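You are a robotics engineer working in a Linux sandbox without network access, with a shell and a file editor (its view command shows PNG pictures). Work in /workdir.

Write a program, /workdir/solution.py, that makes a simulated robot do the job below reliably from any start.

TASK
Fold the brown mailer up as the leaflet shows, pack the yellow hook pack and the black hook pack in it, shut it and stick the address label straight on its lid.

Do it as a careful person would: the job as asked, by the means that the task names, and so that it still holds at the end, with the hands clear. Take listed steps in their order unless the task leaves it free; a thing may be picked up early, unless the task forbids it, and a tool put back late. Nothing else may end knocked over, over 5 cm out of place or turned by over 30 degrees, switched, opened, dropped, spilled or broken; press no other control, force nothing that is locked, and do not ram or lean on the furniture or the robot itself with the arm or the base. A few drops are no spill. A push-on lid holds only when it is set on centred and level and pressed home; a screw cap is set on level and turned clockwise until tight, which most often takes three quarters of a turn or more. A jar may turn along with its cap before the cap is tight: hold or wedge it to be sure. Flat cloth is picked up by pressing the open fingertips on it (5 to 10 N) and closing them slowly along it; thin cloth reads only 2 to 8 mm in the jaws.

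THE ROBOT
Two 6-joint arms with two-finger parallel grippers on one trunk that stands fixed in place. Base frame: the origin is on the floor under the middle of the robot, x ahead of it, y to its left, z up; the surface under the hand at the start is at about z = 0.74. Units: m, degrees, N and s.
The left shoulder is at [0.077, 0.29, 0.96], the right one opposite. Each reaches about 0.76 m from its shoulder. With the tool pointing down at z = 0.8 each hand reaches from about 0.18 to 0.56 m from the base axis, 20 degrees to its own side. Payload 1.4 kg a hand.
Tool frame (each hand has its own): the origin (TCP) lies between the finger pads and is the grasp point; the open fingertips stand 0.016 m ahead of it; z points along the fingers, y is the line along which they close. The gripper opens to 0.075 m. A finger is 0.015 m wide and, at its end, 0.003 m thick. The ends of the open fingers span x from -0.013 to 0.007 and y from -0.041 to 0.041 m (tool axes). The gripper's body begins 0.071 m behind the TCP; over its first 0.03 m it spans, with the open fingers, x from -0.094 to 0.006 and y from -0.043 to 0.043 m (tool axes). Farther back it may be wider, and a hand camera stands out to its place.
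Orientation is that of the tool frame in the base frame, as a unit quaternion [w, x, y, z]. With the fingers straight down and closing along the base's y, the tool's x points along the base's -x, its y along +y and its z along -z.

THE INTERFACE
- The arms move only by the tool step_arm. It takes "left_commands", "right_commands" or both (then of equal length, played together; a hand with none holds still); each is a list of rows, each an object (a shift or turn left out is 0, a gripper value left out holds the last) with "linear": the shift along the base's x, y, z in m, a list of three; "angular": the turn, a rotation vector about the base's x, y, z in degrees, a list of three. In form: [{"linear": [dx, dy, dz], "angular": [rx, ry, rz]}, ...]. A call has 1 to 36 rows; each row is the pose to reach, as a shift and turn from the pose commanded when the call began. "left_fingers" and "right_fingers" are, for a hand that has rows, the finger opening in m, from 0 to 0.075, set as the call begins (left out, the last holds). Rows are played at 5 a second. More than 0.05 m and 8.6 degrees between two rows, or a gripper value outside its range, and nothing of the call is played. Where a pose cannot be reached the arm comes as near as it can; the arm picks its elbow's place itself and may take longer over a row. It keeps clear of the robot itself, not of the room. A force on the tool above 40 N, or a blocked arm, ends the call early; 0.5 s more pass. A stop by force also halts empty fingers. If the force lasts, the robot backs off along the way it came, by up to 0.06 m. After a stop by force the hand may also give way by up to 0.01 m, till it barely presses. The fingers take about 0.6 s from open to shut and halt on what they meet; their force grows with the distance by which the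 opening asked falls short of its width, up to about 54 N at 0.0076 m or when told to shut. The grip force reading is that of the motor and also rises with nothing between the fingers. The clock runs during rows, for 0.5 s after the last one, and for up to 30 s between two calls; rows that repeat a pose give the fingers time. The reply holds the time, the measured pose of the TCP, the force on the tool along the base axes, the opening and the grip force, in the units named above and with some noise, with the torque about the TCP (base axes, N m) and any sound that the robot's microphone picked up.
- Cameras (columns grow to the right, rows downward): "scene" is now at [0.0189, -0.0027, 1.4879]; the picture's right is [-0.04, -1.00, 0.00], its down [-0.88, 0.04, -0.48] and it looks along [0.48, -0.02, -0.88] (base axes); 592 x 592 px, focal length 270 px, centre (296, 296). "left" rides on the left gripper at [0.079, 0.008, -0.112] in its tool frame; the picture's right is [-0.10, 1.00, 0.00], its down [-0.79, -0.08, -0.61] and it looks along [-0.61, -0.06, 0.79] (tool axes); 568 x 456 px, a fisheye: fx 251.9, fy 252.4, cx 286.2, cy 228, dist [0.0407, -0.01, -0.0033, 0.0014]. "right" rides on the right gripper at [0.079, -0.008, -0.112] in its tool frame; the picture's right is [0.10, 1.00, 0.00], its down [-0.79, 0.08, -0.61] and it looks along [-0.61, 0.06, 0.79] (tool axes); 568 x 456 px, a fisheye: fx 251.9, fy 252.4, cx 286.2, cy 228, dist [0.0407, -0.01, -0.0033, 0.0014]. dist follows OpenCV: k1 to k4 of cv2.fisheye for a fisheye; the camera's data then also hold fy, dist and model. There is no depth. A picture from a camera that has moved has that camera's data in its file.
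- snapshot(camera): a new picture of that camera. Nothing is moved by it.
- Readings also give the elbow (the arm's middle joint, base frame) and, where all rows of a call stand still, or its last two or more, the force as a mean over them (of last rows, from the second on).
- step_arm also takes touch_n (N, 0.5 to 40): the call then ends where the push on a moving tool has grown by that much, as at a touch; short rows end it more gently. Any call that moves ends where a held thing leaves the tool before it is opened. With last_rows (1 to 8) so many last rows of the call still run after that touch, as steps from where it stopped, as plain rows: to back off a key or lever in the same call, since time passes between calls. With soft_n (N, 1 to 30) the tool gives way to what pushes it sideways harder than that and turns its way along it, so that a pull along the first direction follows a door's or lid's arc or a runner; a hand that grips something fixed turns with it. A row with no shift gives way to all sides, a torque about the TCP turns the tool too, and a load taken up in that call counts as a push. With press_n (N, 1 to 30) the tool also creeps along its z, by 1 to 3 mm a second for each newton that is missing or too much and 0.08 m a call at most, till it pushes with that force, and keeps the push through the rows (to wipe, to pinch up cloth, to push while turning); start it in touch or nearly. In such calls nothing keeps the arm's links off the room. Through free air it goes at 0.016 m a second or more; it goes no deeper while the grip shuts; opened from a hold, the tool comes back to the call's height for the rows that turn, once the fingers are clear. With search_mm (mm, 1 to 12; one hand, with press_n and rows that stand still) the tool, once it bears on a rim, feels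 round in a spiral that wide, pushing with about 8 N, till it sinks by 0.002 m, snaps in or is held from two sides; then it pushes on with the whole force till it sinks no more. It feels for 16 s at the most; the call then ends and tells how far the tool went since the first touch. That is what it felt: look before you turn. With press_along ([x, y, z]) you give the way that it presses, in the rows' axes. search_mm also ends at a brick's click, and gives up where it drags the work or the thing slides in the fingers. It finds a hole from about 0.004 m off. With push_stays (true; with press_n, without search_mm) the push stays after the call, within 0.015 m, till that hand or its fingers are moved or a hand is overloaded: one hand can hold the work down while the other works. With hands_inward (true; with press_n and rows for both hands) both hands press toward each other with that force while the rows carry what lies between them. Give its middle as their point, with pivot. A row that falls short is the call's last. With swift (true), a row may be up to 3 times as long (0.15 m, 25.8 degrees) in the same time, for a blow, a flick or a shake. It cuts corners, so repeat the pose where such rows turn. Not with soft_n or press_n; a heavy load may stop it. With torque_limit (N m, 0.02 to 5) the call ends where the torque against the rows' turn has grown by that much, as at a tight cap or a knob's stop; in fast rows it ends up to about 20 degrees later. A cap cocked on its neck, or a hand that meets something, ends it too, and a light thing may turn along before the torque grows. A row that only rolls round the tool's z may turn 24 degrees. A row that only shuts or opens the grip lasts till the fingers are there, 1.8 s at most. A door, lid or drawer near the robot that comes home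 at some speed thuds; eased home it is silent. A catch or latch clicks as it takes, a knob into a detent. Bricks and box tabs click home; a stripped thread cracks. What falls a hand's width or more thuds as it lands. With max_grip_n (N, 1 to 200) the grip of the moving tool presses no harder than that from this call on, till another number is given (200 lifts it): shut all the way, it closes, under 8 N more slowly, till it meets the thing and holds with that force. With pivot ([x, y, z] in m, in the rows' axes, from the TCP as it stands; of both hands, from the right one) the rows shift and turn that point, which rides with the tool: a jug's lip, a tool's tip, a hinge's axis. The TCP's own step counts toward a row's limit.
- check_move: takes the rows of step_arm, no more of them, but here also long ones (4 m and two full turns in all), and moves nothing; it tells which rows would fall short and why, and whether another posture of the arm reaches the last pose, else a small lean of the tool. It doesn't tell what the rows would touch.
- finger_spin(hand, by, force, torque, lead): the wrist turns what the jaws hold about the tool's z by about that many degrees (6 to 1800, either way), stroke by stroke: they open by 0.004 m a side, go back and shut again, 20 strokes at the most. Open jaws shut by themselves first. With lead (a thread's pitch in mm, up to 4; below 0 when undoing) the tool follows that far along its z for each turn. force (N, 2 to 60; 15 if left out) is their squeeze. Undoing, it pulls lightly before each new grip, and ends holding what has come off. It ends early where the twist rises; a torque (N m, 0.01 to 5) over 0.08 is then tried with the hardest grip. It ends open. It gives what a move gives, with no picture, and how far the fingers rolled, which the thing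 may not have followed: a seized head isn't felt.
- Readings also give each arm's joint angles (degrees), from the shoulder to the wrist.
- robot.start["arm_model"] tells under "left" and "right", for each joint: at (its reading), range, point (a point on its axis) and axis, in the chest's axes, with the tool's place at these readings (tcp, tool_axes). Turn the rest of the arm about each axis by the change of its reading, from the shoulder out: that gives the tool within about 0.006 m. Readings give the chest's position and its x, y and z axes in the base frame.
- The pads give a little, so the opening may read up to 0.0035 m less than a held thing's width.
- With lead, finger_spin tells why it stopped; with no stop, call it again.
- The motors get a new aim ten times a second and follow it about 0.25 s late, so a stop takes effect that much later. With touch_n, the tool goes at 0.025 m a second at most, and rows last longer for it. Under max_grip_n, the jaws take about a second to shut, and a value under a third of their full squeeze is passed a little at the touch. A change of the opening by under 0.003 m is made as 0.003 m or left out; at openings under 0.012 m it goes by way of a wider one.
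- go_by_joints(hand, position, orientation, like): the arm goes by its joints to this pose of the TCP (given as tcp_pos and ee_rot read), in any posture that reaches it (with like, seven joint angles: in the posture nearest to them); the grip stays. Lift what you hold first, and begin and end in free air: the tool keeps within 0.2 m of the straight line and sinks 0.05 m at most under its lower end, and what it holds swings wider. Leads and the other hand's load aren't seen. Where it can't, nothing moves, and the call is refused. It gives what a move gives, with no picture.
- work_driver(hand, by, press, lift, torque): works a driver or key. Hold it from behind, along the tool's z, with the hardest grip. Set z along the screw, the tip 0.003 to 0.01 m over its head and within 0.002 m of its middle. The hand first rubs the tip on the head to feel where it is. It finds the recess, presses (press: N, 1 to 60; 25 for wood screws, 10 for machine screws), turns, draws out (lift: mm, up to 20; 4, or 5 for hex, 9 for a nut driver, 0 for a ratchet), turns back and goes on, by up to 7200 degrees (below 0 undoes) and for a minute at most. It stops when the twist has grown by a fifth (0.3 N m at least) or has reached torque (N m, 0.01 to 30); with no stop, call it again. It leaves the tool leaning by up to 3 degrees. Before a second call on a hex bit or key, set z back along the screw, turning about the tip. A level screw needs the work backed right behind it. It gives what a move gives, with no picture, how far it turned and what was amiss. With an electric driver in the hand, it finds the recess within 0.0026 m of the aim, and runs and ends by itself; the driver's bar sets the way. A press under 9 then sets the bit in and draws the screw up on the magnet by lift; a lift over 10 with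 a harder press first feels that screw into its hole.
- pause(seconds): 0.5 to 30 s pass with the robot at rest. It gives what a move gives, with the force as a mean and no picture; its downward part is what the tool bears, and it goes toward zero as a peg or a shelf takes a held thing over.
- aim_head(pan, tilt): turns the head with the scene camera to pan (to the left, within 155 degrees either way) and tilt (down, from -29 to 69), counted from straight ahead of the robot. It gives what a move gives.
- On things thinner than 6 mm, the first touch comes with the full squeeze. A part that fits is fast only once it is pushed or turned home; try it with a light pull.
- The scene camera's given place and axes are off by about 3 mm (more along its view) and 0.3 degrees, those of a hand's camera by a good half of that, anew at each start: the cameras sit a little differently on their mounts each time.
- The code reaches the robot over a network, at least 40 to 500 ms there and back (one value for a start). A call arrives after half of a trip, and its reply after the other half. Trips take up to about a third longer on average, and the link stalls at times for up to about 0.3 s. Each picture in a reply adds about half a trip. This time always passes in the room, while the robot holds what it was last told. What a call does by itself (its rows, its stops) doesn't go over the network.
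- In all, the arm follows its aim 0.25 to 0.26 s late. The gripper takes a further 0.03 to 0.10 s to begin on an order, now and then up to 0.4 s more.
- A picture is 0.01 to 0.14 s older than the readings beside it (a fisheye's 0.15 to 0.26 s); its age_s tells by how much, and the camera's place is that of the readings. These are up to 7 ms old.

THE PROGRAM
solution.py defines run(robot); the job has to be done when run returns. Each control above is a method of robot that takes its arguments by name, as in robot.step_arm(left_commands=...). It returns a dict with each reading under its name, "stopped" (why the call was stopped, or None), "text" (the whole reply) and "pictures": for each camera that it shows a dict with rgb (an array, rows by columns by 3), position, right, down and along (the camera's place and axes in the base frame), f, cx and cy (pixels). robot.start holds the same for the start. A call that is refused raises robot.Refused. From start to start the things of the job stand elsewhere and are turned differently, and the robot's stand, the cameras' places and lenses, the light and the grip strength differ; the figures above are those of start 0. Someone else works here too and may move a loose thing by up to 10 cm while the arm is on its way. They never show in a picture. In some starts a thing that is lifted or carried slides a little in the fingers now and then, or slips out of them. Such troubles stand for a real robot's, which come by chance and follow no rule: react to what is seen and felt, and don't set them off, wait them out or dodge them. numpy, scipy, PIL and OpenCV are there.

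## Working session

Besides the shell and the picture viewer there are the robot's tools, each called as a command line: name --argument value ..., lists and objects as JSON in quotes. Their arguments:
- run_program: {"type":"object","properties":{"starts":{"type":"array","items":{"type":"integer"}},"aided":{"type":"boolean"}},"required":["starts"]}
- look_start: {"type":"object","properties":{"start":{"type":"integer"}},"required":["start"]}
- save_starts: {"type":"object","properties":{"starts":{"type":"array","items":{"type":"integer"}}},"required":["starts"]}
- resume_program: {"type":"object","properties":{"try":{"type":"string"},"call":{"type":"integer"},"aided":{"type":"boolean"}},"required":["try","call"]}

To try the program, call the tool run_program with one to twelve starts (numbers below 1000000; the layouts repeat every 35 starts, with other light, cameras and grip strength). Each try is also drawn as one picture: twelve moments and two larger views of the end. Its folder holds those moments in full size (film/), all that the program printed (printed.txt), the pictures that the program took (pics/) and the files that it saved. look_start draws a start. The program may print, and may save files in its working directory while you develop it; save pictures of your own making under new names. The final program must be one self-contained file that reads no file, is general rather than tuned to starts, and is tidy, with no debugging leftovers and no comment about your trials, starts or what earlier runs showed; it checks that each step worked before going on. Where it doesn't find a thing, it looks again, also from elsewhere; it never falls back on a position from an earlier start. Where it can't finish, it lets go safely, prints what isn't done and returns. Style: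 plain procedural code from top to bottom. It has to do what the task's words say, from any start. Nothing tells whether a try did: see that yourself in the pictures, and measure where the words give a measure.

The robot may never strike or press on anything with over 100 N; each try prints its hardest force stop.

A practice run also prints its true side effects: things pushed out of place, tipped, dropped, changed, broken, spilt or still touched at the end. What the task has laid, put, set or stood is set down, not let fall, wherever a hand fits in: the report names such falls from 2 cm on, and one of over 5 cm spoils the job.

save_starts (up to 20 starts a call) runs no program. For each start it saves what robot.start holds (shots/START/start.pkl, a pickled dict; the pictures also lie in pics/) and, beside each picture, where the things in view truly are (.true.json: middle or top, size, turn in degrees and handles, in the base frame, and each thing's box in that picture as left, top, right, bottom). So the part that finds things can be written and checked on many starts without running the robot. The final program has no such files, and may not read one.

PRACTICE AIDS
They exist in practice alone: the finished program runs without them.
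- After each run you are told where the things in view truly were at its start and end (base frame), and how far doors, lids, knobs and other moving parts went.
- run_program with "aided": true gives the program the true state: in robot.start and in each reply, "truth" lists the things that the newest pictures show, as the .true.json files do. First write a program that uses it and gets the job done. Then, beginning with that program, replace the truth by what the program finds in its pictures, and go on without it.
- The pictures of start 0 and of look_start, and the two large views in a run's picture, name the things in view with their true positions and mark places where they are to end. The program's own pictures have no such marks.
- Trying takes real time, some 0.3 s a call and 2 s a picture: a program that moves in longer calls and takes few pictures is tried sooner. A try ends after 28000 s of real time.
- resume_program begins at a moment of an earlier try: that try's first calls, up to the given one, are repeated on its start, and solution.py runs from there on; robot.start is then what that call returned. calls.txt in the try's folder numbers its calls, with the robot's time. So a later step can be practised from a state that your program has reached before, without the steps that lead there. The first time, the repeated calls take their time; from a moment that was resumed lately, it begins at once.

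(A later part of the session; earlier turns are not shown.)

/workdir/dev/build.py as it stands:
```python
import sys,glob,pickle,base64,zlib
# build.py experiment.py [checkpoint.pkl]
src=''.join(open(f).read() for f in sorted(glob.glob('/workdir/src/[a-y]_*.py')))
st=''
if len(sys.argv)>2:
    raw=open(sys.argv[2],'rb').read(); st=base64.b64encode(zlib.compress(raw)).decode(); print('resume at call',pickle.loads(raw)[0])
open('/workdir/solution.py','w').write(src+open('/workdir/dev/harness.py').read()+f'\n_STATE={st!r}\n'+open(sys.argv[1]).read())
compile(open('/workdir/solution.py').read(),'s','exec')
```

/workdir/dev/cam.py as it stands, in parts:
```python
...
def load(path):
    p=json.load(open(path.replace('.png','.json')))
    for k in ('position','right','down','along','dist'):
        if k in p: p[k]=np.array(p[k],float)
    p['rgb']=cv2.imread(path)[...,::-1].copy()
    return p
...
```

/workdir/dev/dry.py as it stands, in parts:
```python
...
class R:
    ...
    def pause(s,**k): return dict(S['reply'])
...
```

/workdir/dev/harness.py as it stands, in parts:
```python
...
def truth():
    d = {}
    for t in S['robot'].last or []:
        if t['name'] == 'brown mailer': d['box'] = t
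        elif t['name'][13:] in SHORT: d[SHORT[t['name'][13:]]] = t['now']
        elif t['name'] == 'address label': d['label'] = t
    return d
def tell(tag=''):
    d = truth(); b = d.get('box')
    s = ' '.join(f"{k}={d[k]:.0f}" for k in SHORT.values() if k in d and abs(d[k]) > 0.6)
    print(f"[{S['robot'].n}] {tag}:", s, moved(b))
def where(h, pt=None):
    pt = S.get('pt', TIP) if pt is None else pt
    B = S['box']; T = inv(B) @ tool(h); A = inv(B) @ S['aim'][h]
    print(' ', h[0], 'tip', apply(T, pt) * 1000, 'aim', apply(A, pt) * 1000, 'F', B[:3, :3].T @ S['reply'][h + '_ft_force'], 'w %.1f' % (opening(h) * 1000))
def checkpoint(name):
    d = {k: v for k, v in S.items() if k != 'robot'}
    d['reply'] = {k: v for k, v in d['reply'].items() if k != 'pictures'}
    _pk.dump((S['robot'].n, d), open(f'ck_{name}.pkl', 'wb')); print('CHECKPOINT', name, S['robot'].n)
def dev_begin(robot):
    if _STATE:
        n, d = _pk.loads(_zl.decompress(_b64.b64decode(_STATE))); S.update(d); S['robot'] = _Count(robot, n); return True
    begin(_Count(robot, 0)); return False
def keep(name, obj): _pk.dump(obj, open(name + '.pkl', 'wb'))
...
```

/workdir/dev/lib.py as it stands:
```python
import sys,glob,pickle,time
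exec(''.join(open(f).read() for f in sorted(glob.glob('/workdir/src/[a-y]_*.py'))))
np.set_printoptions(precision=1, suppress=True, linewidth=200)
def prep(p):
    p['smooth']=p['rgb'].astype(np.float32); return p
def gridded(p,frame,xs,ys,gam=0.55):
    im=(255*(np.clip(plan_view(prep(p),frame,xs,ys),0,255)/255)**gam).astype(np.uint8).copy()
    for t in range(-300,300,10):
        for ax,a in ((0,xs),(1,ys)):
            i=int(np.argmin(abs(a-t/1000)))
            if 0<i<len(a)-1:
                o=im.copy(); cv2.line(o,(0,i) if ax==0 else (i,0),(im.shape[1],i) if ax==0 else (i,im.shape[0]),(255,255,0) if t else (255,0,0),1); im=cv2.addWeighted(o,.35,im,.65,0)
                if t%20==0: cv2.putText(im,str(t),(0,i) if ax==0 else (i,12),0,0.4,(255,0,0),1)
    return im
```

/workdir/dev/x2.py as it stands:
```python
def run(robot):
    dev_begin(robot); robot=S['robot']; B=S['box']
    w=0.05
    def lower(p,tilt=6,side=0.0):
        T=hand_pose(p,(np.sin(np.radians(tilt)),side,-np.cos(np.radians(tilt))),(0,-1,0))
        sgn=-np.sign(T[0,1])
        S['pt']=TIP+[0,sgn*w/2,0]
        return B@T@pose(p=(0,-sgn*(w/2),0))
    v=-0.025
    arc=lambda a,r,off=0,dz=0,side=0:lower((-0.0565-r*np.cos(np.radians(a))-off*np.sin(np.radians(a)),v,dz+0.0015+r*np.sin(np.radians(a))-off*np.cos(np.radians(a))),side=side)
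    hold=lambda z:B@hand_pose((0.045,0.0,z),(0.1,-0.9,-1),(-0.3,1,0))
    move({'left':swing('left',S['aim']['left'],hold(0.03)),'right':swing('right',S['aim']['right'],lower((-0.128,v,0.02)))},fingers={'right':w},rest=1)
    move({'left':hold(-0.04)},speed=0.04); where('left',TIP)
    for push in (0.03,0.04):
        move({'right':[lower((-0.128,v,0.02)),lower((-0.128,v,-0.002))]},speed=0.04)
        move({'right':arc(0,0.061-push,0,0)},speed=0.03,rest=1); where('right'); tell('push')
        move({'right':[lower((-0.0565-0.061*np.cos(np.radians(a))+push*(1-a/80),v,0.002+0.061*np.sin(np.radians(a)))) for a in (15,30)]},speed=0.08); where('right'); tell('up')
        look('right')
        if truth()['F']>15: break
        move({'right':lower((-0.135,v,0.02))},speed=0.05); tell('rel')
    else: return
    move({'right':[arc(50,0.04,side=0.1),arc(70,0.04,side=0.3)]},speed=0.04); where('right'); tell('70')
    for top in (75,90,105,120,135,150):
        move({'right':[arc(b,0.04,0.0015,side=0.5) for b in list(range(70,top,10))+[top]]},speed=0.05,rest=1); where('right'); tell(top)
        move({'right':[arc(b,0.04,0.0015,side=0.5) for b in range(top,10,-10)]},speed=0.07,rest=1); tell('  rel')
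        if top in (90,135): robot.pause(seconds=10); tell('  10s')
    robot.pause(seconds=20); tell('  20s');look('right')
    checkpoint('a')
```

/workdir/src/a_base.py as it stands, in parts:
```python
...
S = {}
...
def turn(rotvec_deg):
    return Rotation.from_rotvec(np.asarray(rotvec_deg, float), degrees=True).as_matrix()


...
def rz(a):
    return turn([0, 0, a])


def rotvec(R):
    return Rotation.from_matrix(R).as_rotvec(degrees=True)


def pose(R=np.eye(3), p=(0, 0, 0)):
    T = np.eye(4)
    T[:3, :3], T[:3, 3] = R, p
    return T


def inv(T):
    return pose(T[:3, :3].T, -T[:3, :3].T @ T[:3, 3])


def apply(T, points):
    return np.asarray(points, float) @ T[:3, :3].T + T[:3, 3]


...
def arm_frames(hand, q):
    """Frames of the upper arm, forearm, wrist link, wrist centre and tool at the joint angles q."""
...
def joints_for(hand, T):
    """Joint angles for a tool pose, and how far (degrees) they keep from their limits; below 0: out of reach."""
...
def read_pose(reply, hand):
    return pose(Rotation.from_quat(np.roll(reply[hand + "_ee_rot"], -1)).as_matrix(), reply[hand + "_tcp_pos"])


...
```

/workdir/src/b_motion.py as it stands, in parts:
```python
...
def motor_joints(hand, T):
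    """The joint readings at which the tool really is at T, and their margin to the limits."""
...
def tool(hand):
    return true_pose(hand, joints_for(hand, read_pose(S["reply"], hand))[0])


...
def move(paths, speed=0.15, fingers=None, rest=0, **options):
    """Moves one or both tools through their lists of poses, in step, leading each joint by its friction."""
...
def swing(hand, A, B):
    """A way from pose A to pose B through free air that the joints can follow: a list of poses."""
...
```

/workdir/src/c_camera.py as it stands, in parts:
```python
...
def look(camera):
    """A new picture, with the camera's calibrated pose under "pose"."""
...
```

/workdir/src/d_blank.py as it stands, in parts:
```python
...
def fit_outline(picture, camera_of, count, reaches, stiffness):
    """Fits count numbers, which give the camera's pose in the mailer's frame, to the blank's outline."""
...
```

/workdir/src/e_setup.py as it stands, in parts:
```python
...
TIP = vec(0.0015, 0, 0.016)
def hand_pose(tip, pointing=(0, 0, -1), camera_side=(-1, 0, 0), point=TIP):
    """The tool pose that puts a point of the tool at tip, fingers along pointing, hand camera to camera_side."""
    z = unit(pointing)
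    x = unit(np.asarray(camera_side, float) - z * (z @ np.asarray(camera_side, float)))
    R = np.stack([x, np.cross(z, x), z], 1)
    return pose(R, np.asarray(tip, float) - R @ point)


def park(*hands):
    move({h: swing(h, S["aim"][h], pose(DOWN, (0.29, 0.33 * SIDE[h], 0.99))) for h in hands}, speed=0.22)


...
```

```bash
cd /workdir; grep -n "hold=" dev/x2.py; sed -i 's/(0.1,-0.9,-1),(-0.3,1,0)/(-0.35,-0.45,-1),(-0.3,1,0)/' dev/x2.py; python3 dev/build.py dev/x2.py runs/008_start0/ck_cal.pkl; python3 dev/dry.py 2>&1 | head -4; sed -n 34,42p runs/019_start0/calls.txt | cut -c1-300; ls runs/019_start0/film
```

```text
11:    hold=lambda z:B@hand_pose((0.045,0.0,z),(0.1,-0.9,-1),(-0.3,1,0))
resume at call 35
run: move({'right':[lower((-0.0565-0.061*np.cos(np.radians(a))+pu -> arms 7
run: move({'right':[arc(50,0.04,side=0.1),arc(70,0.04,side=0.3)]} -> arms -10
run: move({'right':[arc(b,0.04,0.0015,side=0.5) for b in list(ran -> arms 4
run: move({'right':[arc(b,0.04,0.0015,side=0.5) for b in range(to -> arms 12
34 68.3 s step_arm
35 70.6 s step_arm
36 74.9 s step_arm
37 75.8 s step_arm
38 77.1 s step_arm
39 79.5 s step_arm
40 80.6 s step_arm
41 80.8 s snapshot
42 81.9 s step_arm
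00_68s.png
01_68s.png
02_75s.png
03_75s.png
04_75s.png
05_81s.png
06_81s.png
07_86s.png
08_86s.png
09_86s.png
10_88s.png
11_88s.png
```

View /workdir/runs/019_start0/film.png

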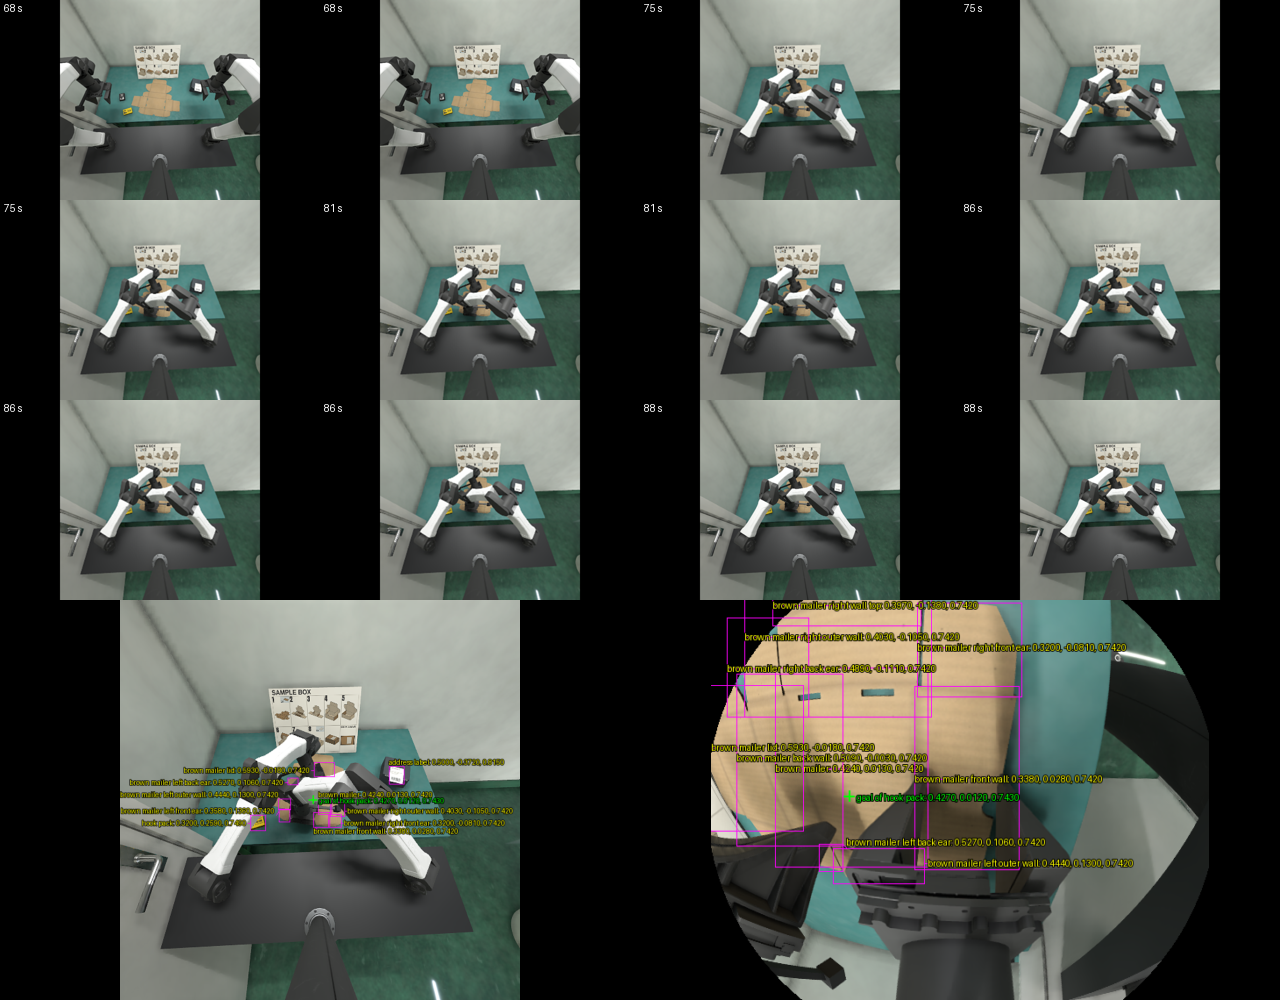

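```bash
cd /workdir; cat > /tmp/t.py <<'E'
exec(open('/workdir/dev/lib.py').read())
import re
FR,X=pickle.load(open('/workdir/dev/spheres.pkl','rb'))
def gap(L,R):
    fr={h:arm_frames(h,joints_for(h,T)[0]) for h,T in(('left',L),('right',R))}
    Q={h:np.array([apply(fr[h][k],c[:3]/1000)*1000 for k,c in zip(FR,X)]) for h in fr}
    g=np.linalg.norm(Q['left'][:,None]-Q['right'][None],axis=-1)-X[:,3,None]-X[None,:,3]
    return g.min().round(),np.unravel_index(g.argmin(),g.shape),fr
d=pickle.load(open('runs/020_start0/col.pkl','rb'))
c=0
for L,Ts,txt in d:
    m=re.search(r'\(row (\d+): the arm would meet the other arm',txt)
    if m and int(m.group(1))<5: c+=1; print(m.group(1),gap(L,Ts[0])[0],end='|')
print(c)
n,st=pickle.load(open('runs/008_start0/ck_cal.pkl','rb')); S.update(st); B=S['box']
L=B@hand_pose((0.0474,0.0036,0.0355),(-0.35,-0.45,-1),(-0.3,1,0))
T=hand_pose((-0.128+0.025,-0.025,0.02),(0.1,0,-1),(0,-1,0)); R=B@T
Lm,Rm=[arm_frames(h,motor_joints(h,P)[0])[4] for h,P in(('left',L),('right',R))]
g,k,fr=gap(Lm,Rm); print(g,k)
for h in fr: print(h,[ (f[:3,3]*1000).round().tolist() for f in fr[h]], motor_joints(h,L if h=='left' else R)[0])
E
python3 /tmp/t.py; cat runs/019_start0/printed.txt | head -3; python3 -c "
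import cv2;im=cv2.imread('/workdir/runs/019_start0/film/03_75s.png');print(im.shape);cv2.imwrite('/workdir/dev/m.png',cv2.resize(im[170:400,130:450],None,fx=3,fy=3,interpolation=cv2.INTER_CUBIC))"
```

```text
3 -7.0|3 -1.0|2
62.0 (np.int64(3), np.int64(1))
left [[77.0, 289.0, 960.0], [281.0, 159.0, 1064.0], [492.0, 24.0, 1032.0], [490.0, 25.0, 958.0], [439.0, 3.0, 795.0]] [ 32.6  66.7  44.5  70.2  62.5 -51.6]
right [[70.0, -283.0, 960.0], [166.0, -125.0, 1149.0], [277.0, 56.0, 1013.0], [278.0, 59.0, 939.0], [279.0, 17.0, 773.0]] [ 58.7  44.3  91.9  41.5  93.1 -17.6]
  ! 36 the left forearm leant on something, up to 9 N
  ! 37 left hand out of reach, approached as far as the arm can: row 1 (row 1: the arm would meet the other arm; short by 0.01 m and 0.0 degrees) | the left forearm leant on something, up to 5 N
  l tip [47.4  3.6 35.5] aim [47.4  3.6 35.5] F [-9.7  4.3  1.3] w 0.0
(400, 640, 3)
```

View /workdir/dev/m.png

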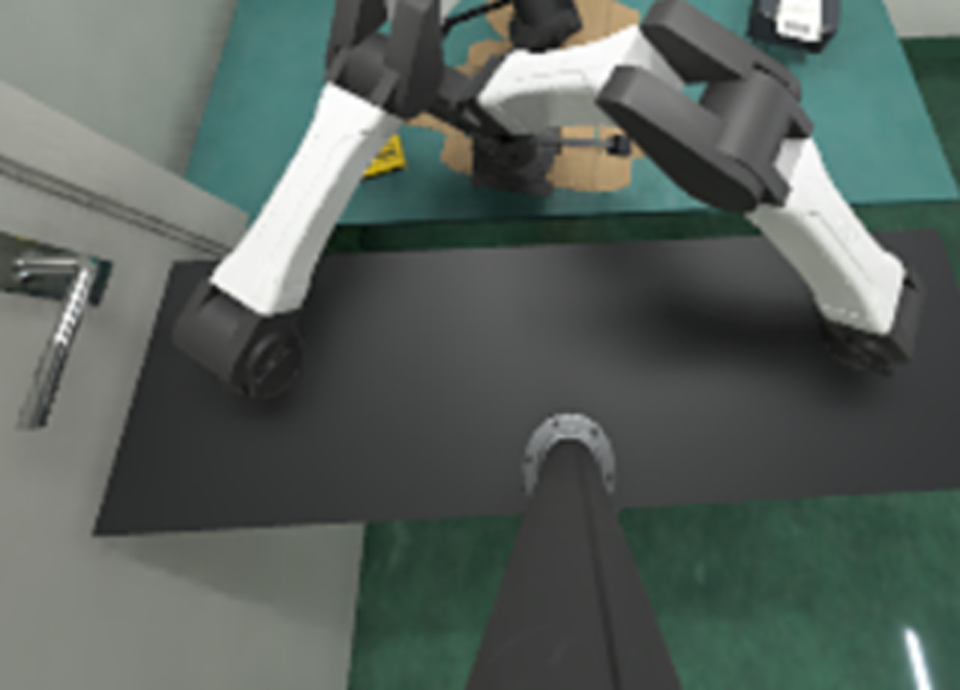

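```bash
cd /workdir; python3 - <<'E'
import pickle,numpy as np
fr,x=pickle.load(open('dev/spheres.pkl','rb'))
x=np.vstack([x,[[0,0,0,62],[60,0,50,55],[0,0,200,45],[0,0,130,45]]]); fr=np.r_[fr,1,1,0,0]
pickle.dump((fr,x),open('dev/spheres.pkl','wb'))
E
cat > dev/x2.py <<'E'
def run(robot):
    dev_begin(robot); robot=S['robot']; B=S['box']
    w=0.05; R=0.053
    H=B@pose(rz(-90),(-0.082,-0.085,0))
    def lower(x,z,tilt=8):
        T=hand_pose((x,0,z),(-np.sin(np.radians(tilt)),0,-np.cos(np.radians(tilt))),(0,-1,0))
        sgn=np.sign(T[0,1])
        S['pt']=TIP+[0,sgn*w/2,0]
        return H@T@pose(p=(0,-sgn*(w/2),0))
    arc=lambda a,r,off=0,tilt=8:lower(r*np.cos(np.radians(a))+off*np.sin(np.radians(a)),0.0015+r*np.sin(np.radians(a))-off*np.cos(np.radians(a)),tilt)
    hold=lambda z:B@hand_pose((-0.075,0.07,z),(0.1,-0.45,-1),(-0.3,1,0))
    move({'left':swing('left',S['aim']['left'],hold(0.03)),'right':swing('right',S['aim']['right'],lower(R+.01,0.02))},fingers={'right':w},rest=1)
    move({'left':hold(-0.04)},speed=0.04); where('left',TIP)
    for push in (0.02,0.03):
        move({'right':[lower(R+.01,0.02),lower(R+.01,-0.002)]},speed=0.04)
        move({'right':lower(R-push,0.001)},speed=0.03,rest=1); where('right'); tell('push')
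        move({'right':[lower(R*np.cos(np.radians(a))-push*(1-a/80),0.002+R*np.sin(np.radians(a))) for a in (15,30)]},speed=0.08); where('right'); tell('up')
        look('right')
        if truth()['rfe']>15: break
        move({'right':lower(R+.02,0.02)},speed=0.05); tell('rel')
    else: return
    move({'right':[arc(50,0.036,0,15),arc(70,0.034,0,25)]},speed=0.04); where('right'); tell('70')
    for top in (75,90,105,120,135,150):
        move({'right':[arc(b,0.036,0.0015,25) for b in list(range(70,top,10))+[top]]},speed=0.05,rest=1); tell(top)
        move({'right':[arc(b,0.036,0.0015,25) for b in range(top,10,-10)]},speed=0.07,rest=1); tell('  rel')
        if top in (90,135): robot.pause(seconds=10); tell('  10s')
    robot.pause(seconds=20); tell('  20s');look('right')
    checkpoint('a')
E
python3 dev/build.py dev/x2.py runs/008_start0/ck_cal.pkl; python3 dev/dry.py
```

```text
resume at call 35
dry ok
```

resume_program --try "008_start0" --call 35 --aided true

```text
start 0: the program ran to its end; ended at 92 s after 12 calls; force stops 1, the hardest at 46 N; side effects: sample box front is still touched; picture: runs/021_start0/film.png
truly, at the start (base frame, m): brown mailer middle [0.391, 0.018, 0.741], turned -100.0 degrees; hook pack middle [0.32, 0.259, 0.749], turned -74.0 degrees; brown mailer inside top [0.395, 0.017, 0.743], turned -100.0 degrees; hook pack middle [0.467, 0.33, 0.749], turned 12.0 degrees; address label middle [0.5, -0.372, 0.815], turned -109.0 degrees; brown mailer right front ear middle [0.287, -0.075, 0.741], turned to -0.0 degrees (shut 90.0, open 0.0); brown mailer right outer wall middle [0.37, -0.099, 0.741], turned to -0.0 degrees (shut 90.0, open 0.0); brown mailer right wall top middle [0.364, -0.133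, 0.741], turned to 0.0 degrees (shut 90.0, open 0.0); brown mailer right inner wall middle [0.358, -0.165, 0.741], turned to 0.0 degrees (shut 90.0, open 0.0); brown mailer front wall middle [0.306, 0.033, 0.741], turned to 0.0 degrees (shut 90.0, open 0.0); brown mailer right back ear middle [0.456, -0.106, 0.741], turned to 0.0 degrees (shut 90.0, open 0.0); brown mailer left front ear middle [0.327, 0.141, 0.741], turned to -0.0 degrees (shut 90.0, open 0.0); brown mailer back wall middle [0.477, 0.002, 0.741], turned to -0.0 degrees (shut 90.0, open 0.0); brown mailer left outer wall middle [0.413, 0.135, 0.741], turned to -0.0 degrees (shut 90.0, open 0.0); brown mailer left wall top middle [0.419, 0.168, 0.741], turned to 0.0 degrees (shut 90.0, open 0.0); brown mailer left inner wall middle [0.425, 0.201, 0.741], turned to 0.0 degrees (shut 90.0, open 0.0)
truly, at the end (base frame, m): brown mailer middle [0.391, 0.017, 0.742], turned -100.0 degrees; hook pack middle [0.32, 0.259, 0.749], turned -74.0 degrees; brown mailer inside top [0.395, 0.017, 0.743], turned -100.0 degrees; hook pack middle [0.467, 0.33, 0.749], turned 12.0 degrees; address label middle [0.5, -0.372, 0.815], turned -109.0 degrees; brown mailer left front ear middle [0.327, 0.141, 0.742], turned to 0.9 degrees (shut 90.0, open 0.0); brown mailer right front ear middle [0.287, -0.075, 0.742], turned to 0.2 degrees (shut 90.0, open 0.0); brown mailer front wall middle [0.306, 0.033, 0.742], turned to 0.0 degrees (shut 90.0, open 0.0); brown mailer right wall top middle [0.364, -0.133, 0.742], turned to -0.1 degrees (shut 90.0, open 0.0); brown mailer right outer wall middle [0.37, -0.1, 0.742], turned to 0.1 degrees (shut 90.0, open 0.0); brown mailer left outer wall middle [0.413, 0.134,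 0.742], turned to 0.7 degrees (shut 90.0, open 0.0); brown mailer right inner wall middle [0.358, -0.166, 0.742], turned to -0.1 degrees (shut 90.0, open 0.0); brown mailer left wall top middle [0.419, 0.168, 0.742], turned to 0.0 degrees (shut 90.0, open 0.0); brown mailer left inner wall middle [0.425, 0.2, 0.743], turned to 0.0 degrees (shut 90.0, open 0.0); brown mailer left back ear middle [0.495, 0.11, 0.742], turned to 0.8 degrees (shut 90.0, open 0.0); brown mailer right back ear middle [0.456, -0.106, 0.742], turned to 0.0 degrees (shut 90.0, open 0.0)
truly, parts that move: brown mailer right front ear turns from 90 (shut) to 0 (open) degrees: -0 at the start, -0 to 0.8 on the way, 0.2 at the end; brown mailer right outer wall turns from 90 (shut) to 0 (open) degrees: -0 at the start, -0 to 0.3 on the way, 0.1 at the end; brown mailer right wall top turns from 90 (shut) to 0 (open) degrees: 0 at the start, -0.1 to 0 on the way, -0.1 at the end; brown mailer right inner wall turns from 90 (shut) to 0 (open) degrees: 0 at the start, -0.1 to 0 on the way, -0.1 at the end; brown mailer front wall turns from 90 (shut) to 0 (open) degrees: 0 at the start, 0 to 0 on the way, 0 at the end; brown mailer right back ear turns from 90 (shut) to 0 (open) degrees: 0 at the start, 0 to 0 on the way, 0 at the end; brown mailer left front ear turns from 90 (shut) to 0 (open) degrees: -0 at the start, -0 to 0.9 on the way, 0.9 at the end; brown mailer back wall turns from 90 (shut) to 0 (open) degrees: -0 at the start, -0 to -0 on the way, -0 at the end
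  ! 37 stopped in row 9 (left hand): the force on the tool passed its limit at 46 N (the readings are from after the stop); the commanded pose is now the measured one
  l tip [-80.1  70.9   4.1] aim [-80.1  70.9   4.1] F [1.9 1.6 5.7] w 0.0
  r tip [ -83.3 -139.2    2.7] aim [ -82. -118.    1.] F [-1.4 -4.1  4.1] w 50.5
[39] push:  | box [0.391, 0.017, 0.742] -10.0 t0
  r tip [ -82.5 -127.9   27.8] aim [ -82.  -118.4   28.5] F [ 0.5 -1.8 -1.3] w 50.5
[40] up: lfe=1 lbe=1 lo=1 
[42] rel: lfe=1 lbe=1 lo=1 
  r tip [ -83.4 -136.9    3.4] aim [ -82. -108.    1.] F [ 0.5 -7.9  6.3] w 50.8
[44] push: lfe=1 rfe=1 lbe=1 lo=1 
  r tip [ -76.7 -120.1   30.5] aim [ -82.  -112.1   28.5] F [ 2.9  4.  -1.5] w 50.5
[45] up: lfe=1 lbe=1 lo=1 
[47] rel: lfe=1 lbe=1 lo=1
```

```bash
cd /workdir; cat dev/fric.py; python3 -c "
import pickle
d=pickle.load(open('dev/cal0.pkl','rb')); print(type(d),len(d)); x=d[0] if isinstance(d,list) else d; print(x.keys() if hasattr(x,'keys') else [type(i) for i in x])"; ls runs/006_start0 runs/009_start0 runs/012_start0
```

```text
import sys,pickle; sys.path.insert(0,'src'); sys.path.insert(0,'dev')
from a_base import *
np.set_printoptions(precision=2,suppress=True,linewidth=170)
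for (s,h) in [(0,'left'),(0,'right'),(7,'left'),(7,'right')]:
    d=[e for e in pickle.load(open(f'dev/cal{s}.pkl','rb')) if e[0]==h];E=[];V=[]
    for p,e in zip(d[:-1],d[1:]):
        qc=joints_for(h,e[5])[0]; E.append(qc-joints_for(h,e[1])[0]); V.append(qc-joints_for(h,between(p[5],e[5],0.85))[0])
    E=np.array(E);V=np.array(V);o=[]
    for j in range(6):
        A=np.c_[np.ones(len(V)),np.clip(V[:,j]/0.5,-1,1)];c=np.linalg.lstsq(A,E[:,j],rcond=None)[0];o.append([*c,np.std(E[:,j]-A@c)])
    print(s,h,'bias',np.array(o)[:,0],'fric',np.array(o)[:,1],'res',np.array(o)[:,2])
k=np.argsort(V[:,1]);print(np.c_[V[k,1],E[k,1]].T)
k=np.argsort(V[:,3]);print(np.c_[V[k,3],E[k,3]].T)
<class 'list'> 44
[<class 'str'>, <class 'numpy.ndarray'>, <class 'numpy.ndarray'>, <class 'numpy.int64'>, <class 'numpy.float64'>, <class 'numpy.ndarray'>, <class 'numpy.ndarray'>]
runs/006_start0:
cal.pkl
calls.txt
film
film.png
pics
printed.txt
solution.py

runs/009_start0:
calls.txt
ck_a.pkl
film
film.png
pics
printed.txt
solution.py

runs/012_start0:
calls.txt
ck_a.pkl
film
film.png
pics
printed.txt
solution.py
```

```bash
cd /workdir; cat > dev/x3.py <<'E'
def run(robot):
    dev_begin(robot); robot=S['robot']; B=S['box']; data=[]
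    def rec(h,tag):
        robot.pause(seconds=0.5); S['reply']=robot.pause(seconds=0.5); r=S['reply']
        p=look(h); guess=inv(B)@p['pose']
        cam=lambda x: pose(turn(x[:3]) @ guess[:3, :3], guess[:3, 3] + x[3:] / 1000)
        x,hits=fit_outline(p,cam,6,(20,12,6,4,3),0)
        data.append(dict(h=h,tag=tag,cmd=S['command'][h],read=read_pose(r,h),F=r[h+'_ft_force'],M=r[h+'_torque'],seen=B@cam(x)@inv(S['mount'][h]),hits=hits,est=tool(h),box=truth().get('box')))
    for h,tip,pt,cs in(('right',(0.0,-0.06),(0,0.1,-1),(-0.3,-1,0)),('right',(0.12,-0.03),(0.5,0.4,-1),(-1,-0.5,0)),('left',(-0.05,0.04),(0.1,-0.3,-1),(-0.3,1,0))):
        P=lambda du,dv,z:B@hand_pose((tip[0]+du,tip[1]+dv,z),pt,cs)
        move({h:swing(h,S['aim'][h],P(0,0,0.03))},speed=0.2); rec(h,'air')
        for d in((0,0,0.008),(0,0,-0.003),(0,0,-0.01),(0,0,-0.018),(0.01,0,-0.018),(-0.01,0,-0.018),(0,0.012,-0.018),(0,-0.012,-0.018),(0,0,-0.018),(0,0,-0.006),(0,0,0.01)):
            move({h:P(*d)},speed=0.03); rec(h,d)
        move({h:P(0,0,0.05)})
        if tip[0]>0.1: park(h)
    keep('stiff',data)
E
python3 dev/build.py dev/x3.py runs/008_start0/ck_cal.pkl
```

```text
resume at call 35
```

resume_program --try "008_start0" --call 35 --aided true

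```text
start 0: the program ran to its end; ended at 233 s after 148 calls; force stops 0; side effects: none; picture: runs/022_start0/film.png
truly, at the start (base frame, m): brown mailer middle [0.391, 0.018, 0.741], turned -100.0 degrees; hook pack middle [0.32, 0.259, 0.749], turned -74.0 degrees; brown mailer inside top [0.395, 0.017, 0.743], turned -100.0 degrees; hook pack middle [0.467, 0.33, 0.749], turned 12.0 degrees; address label middle [0.5, -0.372, 0.815], turned -109.0 degrees; brown mailer right front ear middle [0.287, -0.075, 0.741], turned to -0.0 degrees (shut 90.0, open 0.0); brown mailer right outer wall middle [0.37, -0.099, 0.741], turned to -0.0 degrees (shut 90.0, open 0.0); brown mailer right wall top middle [0.364, -0.133, 0.741], turned to 0.0 degrees (shut 90.0, open 0.0); brown mailer right inner wall middle [0.358, -0.165, 0.741], turned to 0.0 degrees (shut 90.0, open 0.0); brown mailer front wall middle [0.306, 0.033, 0.741], turned to 0.0 degrees (shut 90.0, open 0.0); brown mailer right back ear middle [0.456, -0.106, 0.741], turned to 0.0 degrees (shut 90.0, open 0.0); brown mailer left front ear middle [0.327, 0.141, 0.741], turned to -0.0 degrees (shut 90.0, open 0.0); brown mailer back wall middle [0.477, 0.002, 0.741], turned to -0.0 degrees (shut 90.0, open 0.0); brown mailer left outer wall middle [0.413, 0.135, 0.741], turned to -0.0 degrees (shut 90.0, open 0.0); brown mailer left wall top middle [0.419, 0.168, 0.741], turned to 0.0 degrees (shut 90.0, open 0.0); brown mailer left inner wall middle [0.425, 0.201, 0.741], turned to 0.0 degrees (shut 90.0, open 0.0)
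truly, at the end (base frame, m): brown mailer middle [0.401, 0.021, 0.742], turned -101.0 degrees; hook pack middle [0.32, 0.259, 0.749], turned -74.0 degrees; brown mailer inside top [0.405, 0.021, 0.743], turned -101.0 degrees; hook pack middle [0.467, 0.33, 0.749], turned 12.0 degrees; address label middle [0.5, -0.372, 0.815], turned -109.0 degrees; brown mailer front wall middle [0.316, 0.037, 0.742], turned to 0.0 degrees (shut 90.0, open 0.0); brown mailer left front ear middle [0.337, 0.145, 0.742], turned to 0.0 degrees (shut 90.0, open 0.0); brown mailer left outer wall middle [0.423, 0.138, 0.742], turned to 0.0 degrees (shut 90.0, open 0.0); brown mailer left wall top middle [0.429, 0.172, 0.742], turned to -0.0 degrees (shut 90.0, open 0.0); brown mailer right front ear middle [0.297, -0.071, 0.742], turned to 0.0 degrees (shut 90.0, open 0.0); brown mailer back wall middle [0.487, 0.005, 0.742], turned to -0.0 degrees (shut 90.0, open 0.0); brown mailer left inner wall middle [0.435, 0.204, 0.742], turned to -0.0 degrees (shut 90.0, open 0.0); brown mailer left back ear middle [0.505, 0.114, 0.742], turned to 0.0 degrees (shut 90.0, open 0.0); brown mailer right outer wall middle [0.379, -0.096, 0.742], turned to 0.0 degrees (shut 90.0, open 0.0); brown mailer right wall top middle [0.373, -0.129, 0.742], turned to -0.0 degrees (shut 90.0, open 0.0); brown mailer right back ear middle [0.465, -0.102, 0.742], turned to 0.0 degrees (shut 90.0, open 0.0)
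truly, parts that move: brown mailer right front ear turns from 90 (shut) to 0 (open) degrees: -0 at the start, -0 to -0 on the way, 0 at the end; brown mailer right outer wall turns from 90 (shut) to 0 (open) degrees: -0 at the start, -0 to -0 on the way, 0 at the end; brown mailer right wall top turns from 90 (shut) to 0 (open) degrees: 0 at the start, 0 to 0 on the way, -0 at the end; brown mailer right inner wall turns from 90 (shut) to 0 (open) degrees: 0 at the start, 0 to 0 on the way, -0 at the end; brown mailer front wall turns from 90 (shut) to 0 (open) degrees: 0 at the start, 0 to 0 on the way, 0 at the end; brown mailer right back ear turns from 90 (shut) to 0 (open) degrees: 0 at the start, 0 to 0 on the way, 0 at the end; brown mailer left front ear turns from 90 (shut) to 0 (open) degrees: -0 at the start, -0 to -0 on the way, 0 at the end; brown mailer back wall turns from 90 (shut) to 0 (open) degrees: -0 at the start, -0 to -0 on the way, -0 at the end
```

```bash
cd /workdir; cat > dev/stiff.py <<'E'
exec(open('/workdir/dev/lib.py').read())
d=pickle.load(open(sorted(glob.glob('runs/*/stiff.pkl'))[-1],'rb'))
def jac(h,q):
    T=arm_frames(h,q)[4]; J=[]
    for j in range(6):
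        U=arm_frames(h,q+np.eye(6)[j]*0.01)[4]; J.append(np.r_[(U[:3,3]-T[:3,3])/np.radians(0.01),rotvec(U[:3,:3]@T[:3,:3].T)/0.01])
    return np.array(J).T
TA=[];DQ=[]
for e in d:
    h=e['h']; q=joints_for(h,e['read'])[0]; dq=joints_for(h,e['cmd'])[0]-q; J=jac(h,q); tau=-J.T@np.r_[e['F'],e['M']]
    hid=joints_for(h,e['seen'])[0]-joints_for(h,e['est'])[0]
    TA.append(tau);DQ.append(dq)
    print(h[0],np.array(e['F']),'tau',tau,'dq',dq,'tip est z %.1f seen-est'%((apply(e['est'],TIP)[2]-.74)*1e3),(apply(e['seen'],TIP)-apply(e['est'],TIP))*1e3,'hid',hid,e['hits'])
TA,DQ=np.array(TA),np.array(DQ); np.set_printoptions(precision=3)
for j in range(6):
    c=np.polyfit(DQ[:,j],TA[:,j],1); print(j,c,np.std(np.polyval(c,DQ[:,j])-TA[:,j]).round(3))
E
python3 dev/stiff.py | sed 's/  */ /g'
```

```text
r [-2.7 -3. -0.1] tau [ 0.3 -0.7 -1.5 -1. -0.1 -0.1] dq [ 0.1 0.8 -0.5 -0.1 -0.2 -0.6] tip est z 30.2 seen-est [ 0.1 -1.2 -0.3] hid [-0. -0.4 0.8 -0.7 0.3 0.3] 141
r [0.6 0. 1.3] tau [ 0.2 0.6 0.4 0. -0.1 -0. ] dq [ 0.1 0.6 0.5 -0.5 -0.1 -0.3] tip est z 8.0 seen-est [-0.4 -0.6 -0.2] hid [ 0.1 -0.5 1. -0.9 0.4 0.3] 119
r [0.1 0.5 5.5] tau [-0.1 2.2 1.1 -0.1 0. -0.1] dq [ 0.1 1.9 0.3 -1.4 -0.3 -0.2] tip est z 5.4 seen-est [-0.2 -0.5 0.3] hid [ 0. -0.4 0.7 -0.6 0.2 0.3] 118
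r [-3.3 -1.9 8.9] tau [-0.2 2.8 0.4 -1.1 0.1 -0.1] dq [ 0.1 2.7 0.5 -2.4 -0.3 -0.2] tip est z 4.8 seen-est [-0.3 -0.5 0.9] hid [ 0. -0.5 0.6 -0.5 0.2 0.3] 118
r [-3.2 -2.6 11.7] tau [ 0. 3.8 0.7 -1.2 -0. -0.1] dq [ 0.1 3.5 0.9 -3.7 -0.2 -0.3] tip est z 4.5 seen-est [-0.5 -0.4 1.2] hid [ 0.1 -0.5 0.7 -0.5 0.3 0.2] 118
r [-5.6 -1.4 10.6] tau [-1. 3.1 0.1 -1.6 0.3 -0.2] dq [-0.8 3.2 0.6 -4.8 0.2 -0.9] tip est z 4.6 seen-est [-2. 1.2 1. ] hid [ 0.3 -0.6 0.9 -0.6 0.1 0.3] 114
r [2.8 0.2 9.8] tau [ 0.6 4.2 2.7 0.3 -0.3 0.1] dq [ 0.4 1.8 1.9 -3.5 -1. 0.6] tip est z 5.1 seen-est [ 0.7 -1.7 0.6] hid [-0.1 -0.6 0.9 -0.7 0.3 0.2] 119
r [-3.9 -4.2 12.1] tau [ 0.2 3.6 0.1 -1.8 -0.2 -0. ] dq [ 0.1 3.4 0. -4.8 -1. 0.3] tip est z 4.6 seen-est [ 0.4 -1.8 1.1] hid [-0.1 -0.5 0.7 -0.4 0.4 0.2] 116
r [1.4 2.2 9.1] tau [-0.3 3.9 2.6 0.3 0.1 -0.1] dq [-0.9 1.9 2. -3. 0.1 -1.1] tip est z 5.2 seen-est [-1.8 1.1 0.5] hid [ 0.3 -0.5 0.8 -0.7 0.2 0.3] 118
r [-3.3 -2.9 12.4] tau [-0. 4. 0.8 -1.3 -0. -0. ] dq [ 0.2 3.4 0.4 -3.4 0.4 0.3] tip est z 4.4 seen-est [ 0.2 -1. 1.2] hid [-0. -0.6 0.8 -0.6 0.3 0.3] 119
r [1. 0.3 3. ] tau [ 0.2 1.4 0.9 0.2 -0.1 0. ] dq [ 0.1 0.6 0.3 -1.8 0.1 0.2] tip est z 6.1 seen-est [-0.8 -0.9 -0.3] hid [ 0. -0.5 0.9 -0.8 0.2 0.2] 117
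r [ 1.6 1. -2.1] tau [ 0.1 -0.5 0.3 0.5 -0. 0.1] dq [ 0.1 -0.8 -0.4 0.3 0.1 0.3] tip est z 8.9 seen-est [-0.5 -0.9 -1.1] hid [ 0. -0.2 0.7 -0.7 0.2 0.3] 119
r [-1.4 -0.4 1.7] tau [-0.2 0.5 -0. -0.2 0.1 0. ] dq [-0.4 0.5 0.5 -0.6 0.2 0.4] tip est z 28.7 seen-est [ 0.5 0.4 -0. ] hid [-0.3 -0.1 0.4 -0.8 -1. -1. ] 122
r [-0.9 0.2 1.5] tau [-0.4 0.6 0.1 -0.1 0.2 0. ] dq [-0.3 0.6 0.5 -0.6 0.2 0.3] tip est z 7.9 seen-est [0.9 0.6 0.1] hid [-0.2 0. 0.1 -0.5 -0.8 -1. ] 118
r [-1.5 0.3 3.9] tau [-0.5 1.6 0.6 0. 0.1 -0. ] dq [-0.3 1.6 0.5 -0.6 0.2 0.3] tip est z 5.5 seen-est [-0.7 -0. 0.9] hid [-0.1 -0.4 0.7 -0.7 -0.7 -0.7] 118
r [-3.4 -0.8 6.7] tau [-0.6 2.6 0.7 -0.2 0.2 -0. ] dq [-0.3 2.2 0.8 -0.5 0.1 0.2] tip est z 5.0 seen-est [-4. -2.1 1.5] hid [-0.1 -1.2 2.2 -1.5 -0.6 -0.6] 117
r [-3.1 -2.2 8.5] tau [0.2 3.5 1.1 0. 0. 0. ] dq [-0.3 3. 0.7 0. 0.2 0.3] tip est z 4.6 seen-est [-7.7 -4.5 1.8] hid [-0.1 -2. 3.8 -2.3 -0.3 -0.3] 120
r [-6.4 -2.6 7.6] tau [-0.5 2.6 -0.1 -0.7 0.2 -0. ] dq [-0.6 2.8 0.7 -0.5 0.3 -0.5] tip est z 4.7 seen-est [-12.5 -6.3 1.5] hid [-0. -2.9 5.7 -3.3 -0.4 -0.1] 117
r [4.6 1.3 2.2] tau [ 0.7 2.1 2.4 1.3 -0.2 0. ] dq [ 0.4 0.7 1.2 3.5 -0.2 0.1] tip est z 5.8 seen-est [-10.6 -9.4 1. ] hid [-0.3 -2.6 5.4 -3.3 -0.2 -0.2] 125
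r [-5.5 -4.7 8.3] tau [ 0.6 2.9 0. -0.6 -0.1 0.1] dq [ 0.5 2.8 0.4 0.3 -0.3 0.4] tip est z 5.0 seen-est [-11.6 -11.5 1.5] hid [-0.4 -3.2 6.3 -3.5 -0.1 -0.2] 116
r [2.8 4. 2.1] tau [-1. 1.9 2.3 1.2 0.3 -0.2] dq [-0.6 0.4 1.8 3. 0.9 -0.7] tip est z 5.4 seen-est [-13.4 -5.5 1.2] hid [ 0.1 -2.7 5.5 -3.3 -0.4 -0.1] 122
r [-4. -2. 6.2] tau [-0.2 2.4 0.4 -0.2 0.2 0. ] dq [0.2 2.4 0.3 2.4 0.9 0.2] tip est z 4.8 seen-est [-11.7 -8.7 1.7] hid [-0.3 -2.9 5.7 -3.3 -0.5 -0.2] 121
r [ 1.9 -0.1 -0.4] tau [ 0.5 0.2 0.6 0.4 -0.1 0.1] dq [ 0.2 -0.2 0.5 2.3 0.7 0.1] tip est z 6.5 seen-est [-9.3 -6.8 0.2] hid [-0.3 -2.1 4.4 -2.6 -0.6 -0.5] 119
r [ 1.6 -0.3 -1.4] tau [ 0.5 -0.4 0.1 0.2 -0.1 0. ] dq [ 0.2 -1.2 0.4 -0.1 0.6 0.1] tip est z 8.8 seen-est [-7.5 -5.6 -0.8] hid [-0.3 -1.6 3.5 -2.2 -0.8 -1. ] 124
l [-2.1 1. 0.9] tau [-0.2 -0. -0.7 -0.5 0.1 -0.1] dq [ 0.5 0.6 -1. 0.4 -0.1 -0.2] tip est z 27.8 seen-est [-8.1 -4.2 1.9] hid [ 1.3 -0.8 0.8 -0. 0.3 1.3] 141
l [-0.1 -0.9 0.8] tau [-0.3 0.4 0.4 0.1 0.1 -0. ] dq [ 0.3 0.4 0.1 0.1 -0.1 -0.2] tip est z 5.9 seen-est [-7.2 -3.4 1.4] hid [ 1.2 -0.8 1. -0.4 0.3 1.3] 136
l [-3.2 2.2 8.4] tau [-0.1 2.1 0.2 -0.6 0.1 -0.1] dq [ 0.2 1.8 0.3 -1.5 -0.1 -0.3] tip est z 2.8 seen-est [-6.8 -3.4 2.3] hid [ 1.1 -0.9 0.9 -0.2 0.3 1.3] 133
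l [-1.9 2.4 12.7] tau [ 0.2 3.7 1.4 -0.3 -0.1 -0.1] dq [ 0.2 2.9 0.5 -2.8 -0.1 -0.3] tip est z 1.9 seen-est [-6.6 -3.3 3.1] hid [ 1.1 -1. 0.8 -0. 0.3 1.2] 133
l [-4.8 6.7 18.2] tau [ 0.7 4.7 0.5 -1.2 -0.3 -0.1] dq [ 0.2 4.1 0.7 -4.1 -0.2 -0.4] tip est z 0.6 seen-est [-6.8 -3.1 4.2] hid [ 1.1 -1.2 0.8 0.2 0.3 1.1] 137
l [-6.1 3.8 17.3] tau [-0.3 4.5 0.6 -1.2 0.2 -0.3] dq [-0.3 3.8 0.6 -6.1 0.2 -1. ] tip est z 0.6 seen-est [-9. -5.3 4. ] hid [ 1.4 -1.2 0.9 0.1 0.1 1.4] 129
l [-0.3 2.4 14.2] tau [ 0.6 4.3 2.1 0. -0.3 0. ] dq [ 0.6 2.7 1.1 -2.8 -0.3 -0.1] tip est z 1.9 seen-est [-6.6 -2.6 3.2] hid [ 1.1 -1. 0.8 0.1 0.5 1.2] 138
l [-6.2 2.9 16.3] tau [-0.6 4.2 0.6 -1. 0.4 -0.3] dq [-0.3 3.7 0.5 -2.9 1.8 -1.4] tip est z 0.8 seen-est [-8.3 -6.2 4.2] hid [ 1.5 -1.2 0.9 -0.1 0.1 1.4] 134
l [-3.8 5.1 18.4] tau [ 0.5 5.1 1.2 -1. -0.3 -0.1] dq [ 0.8 3.8 0.6 -5.5 -1.5 0.2] tip est z 0.6 seen-est [-7.5 -2.2 3.9] hid [ 1. -1.2 1. 0.2 0.3 1.3] 135
l [-1.5 1.7 14.8] tau [ 0.2 4.4 2. -0.2 -0.2 -0.1] dq [-0.1 2.5 1.4 -4.9 -0.8 -1.3] tip est z 1.3 seen-est [-8.6 -4.3 3.5] hid [ 1.4 -1.1 1. 0. 0.4 1.3] 138
l [ 0.4 -0.3 4.5] tau [ 0.1 1.5 1. 0.1 -0. -0.1] dq [ 0. 0.7 0.4 -2.1 -0.5 -0.8] tip est z 3.3 seen-est [-9.2 -4.4 1.7] hid [ 1.4 -0.9 1. -0.2 0.3 1.5] 137
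l [ 1.3 -1.7 -1.2] tau [-0.1 -0.1 0.6 0.4 0. -0. ] dq [ 0. -0.5 -0.2 0.4 -0.5 -0.5] tip est z 11.8 seen-est [-8.9 -4.3 0.8] hid [ 1.4 -0.7 1. -0.3 0.4 1.4] 138
0 [ 0.874 -0.021] 0.29
1 [1.06 0.395] 0.75
2 [1.229 0.058] 0.499
3 [0.209 0.003] 0.511
4 [0.199 0.011] 0.132
5 [ 0.155 -0.026] 0.067
```

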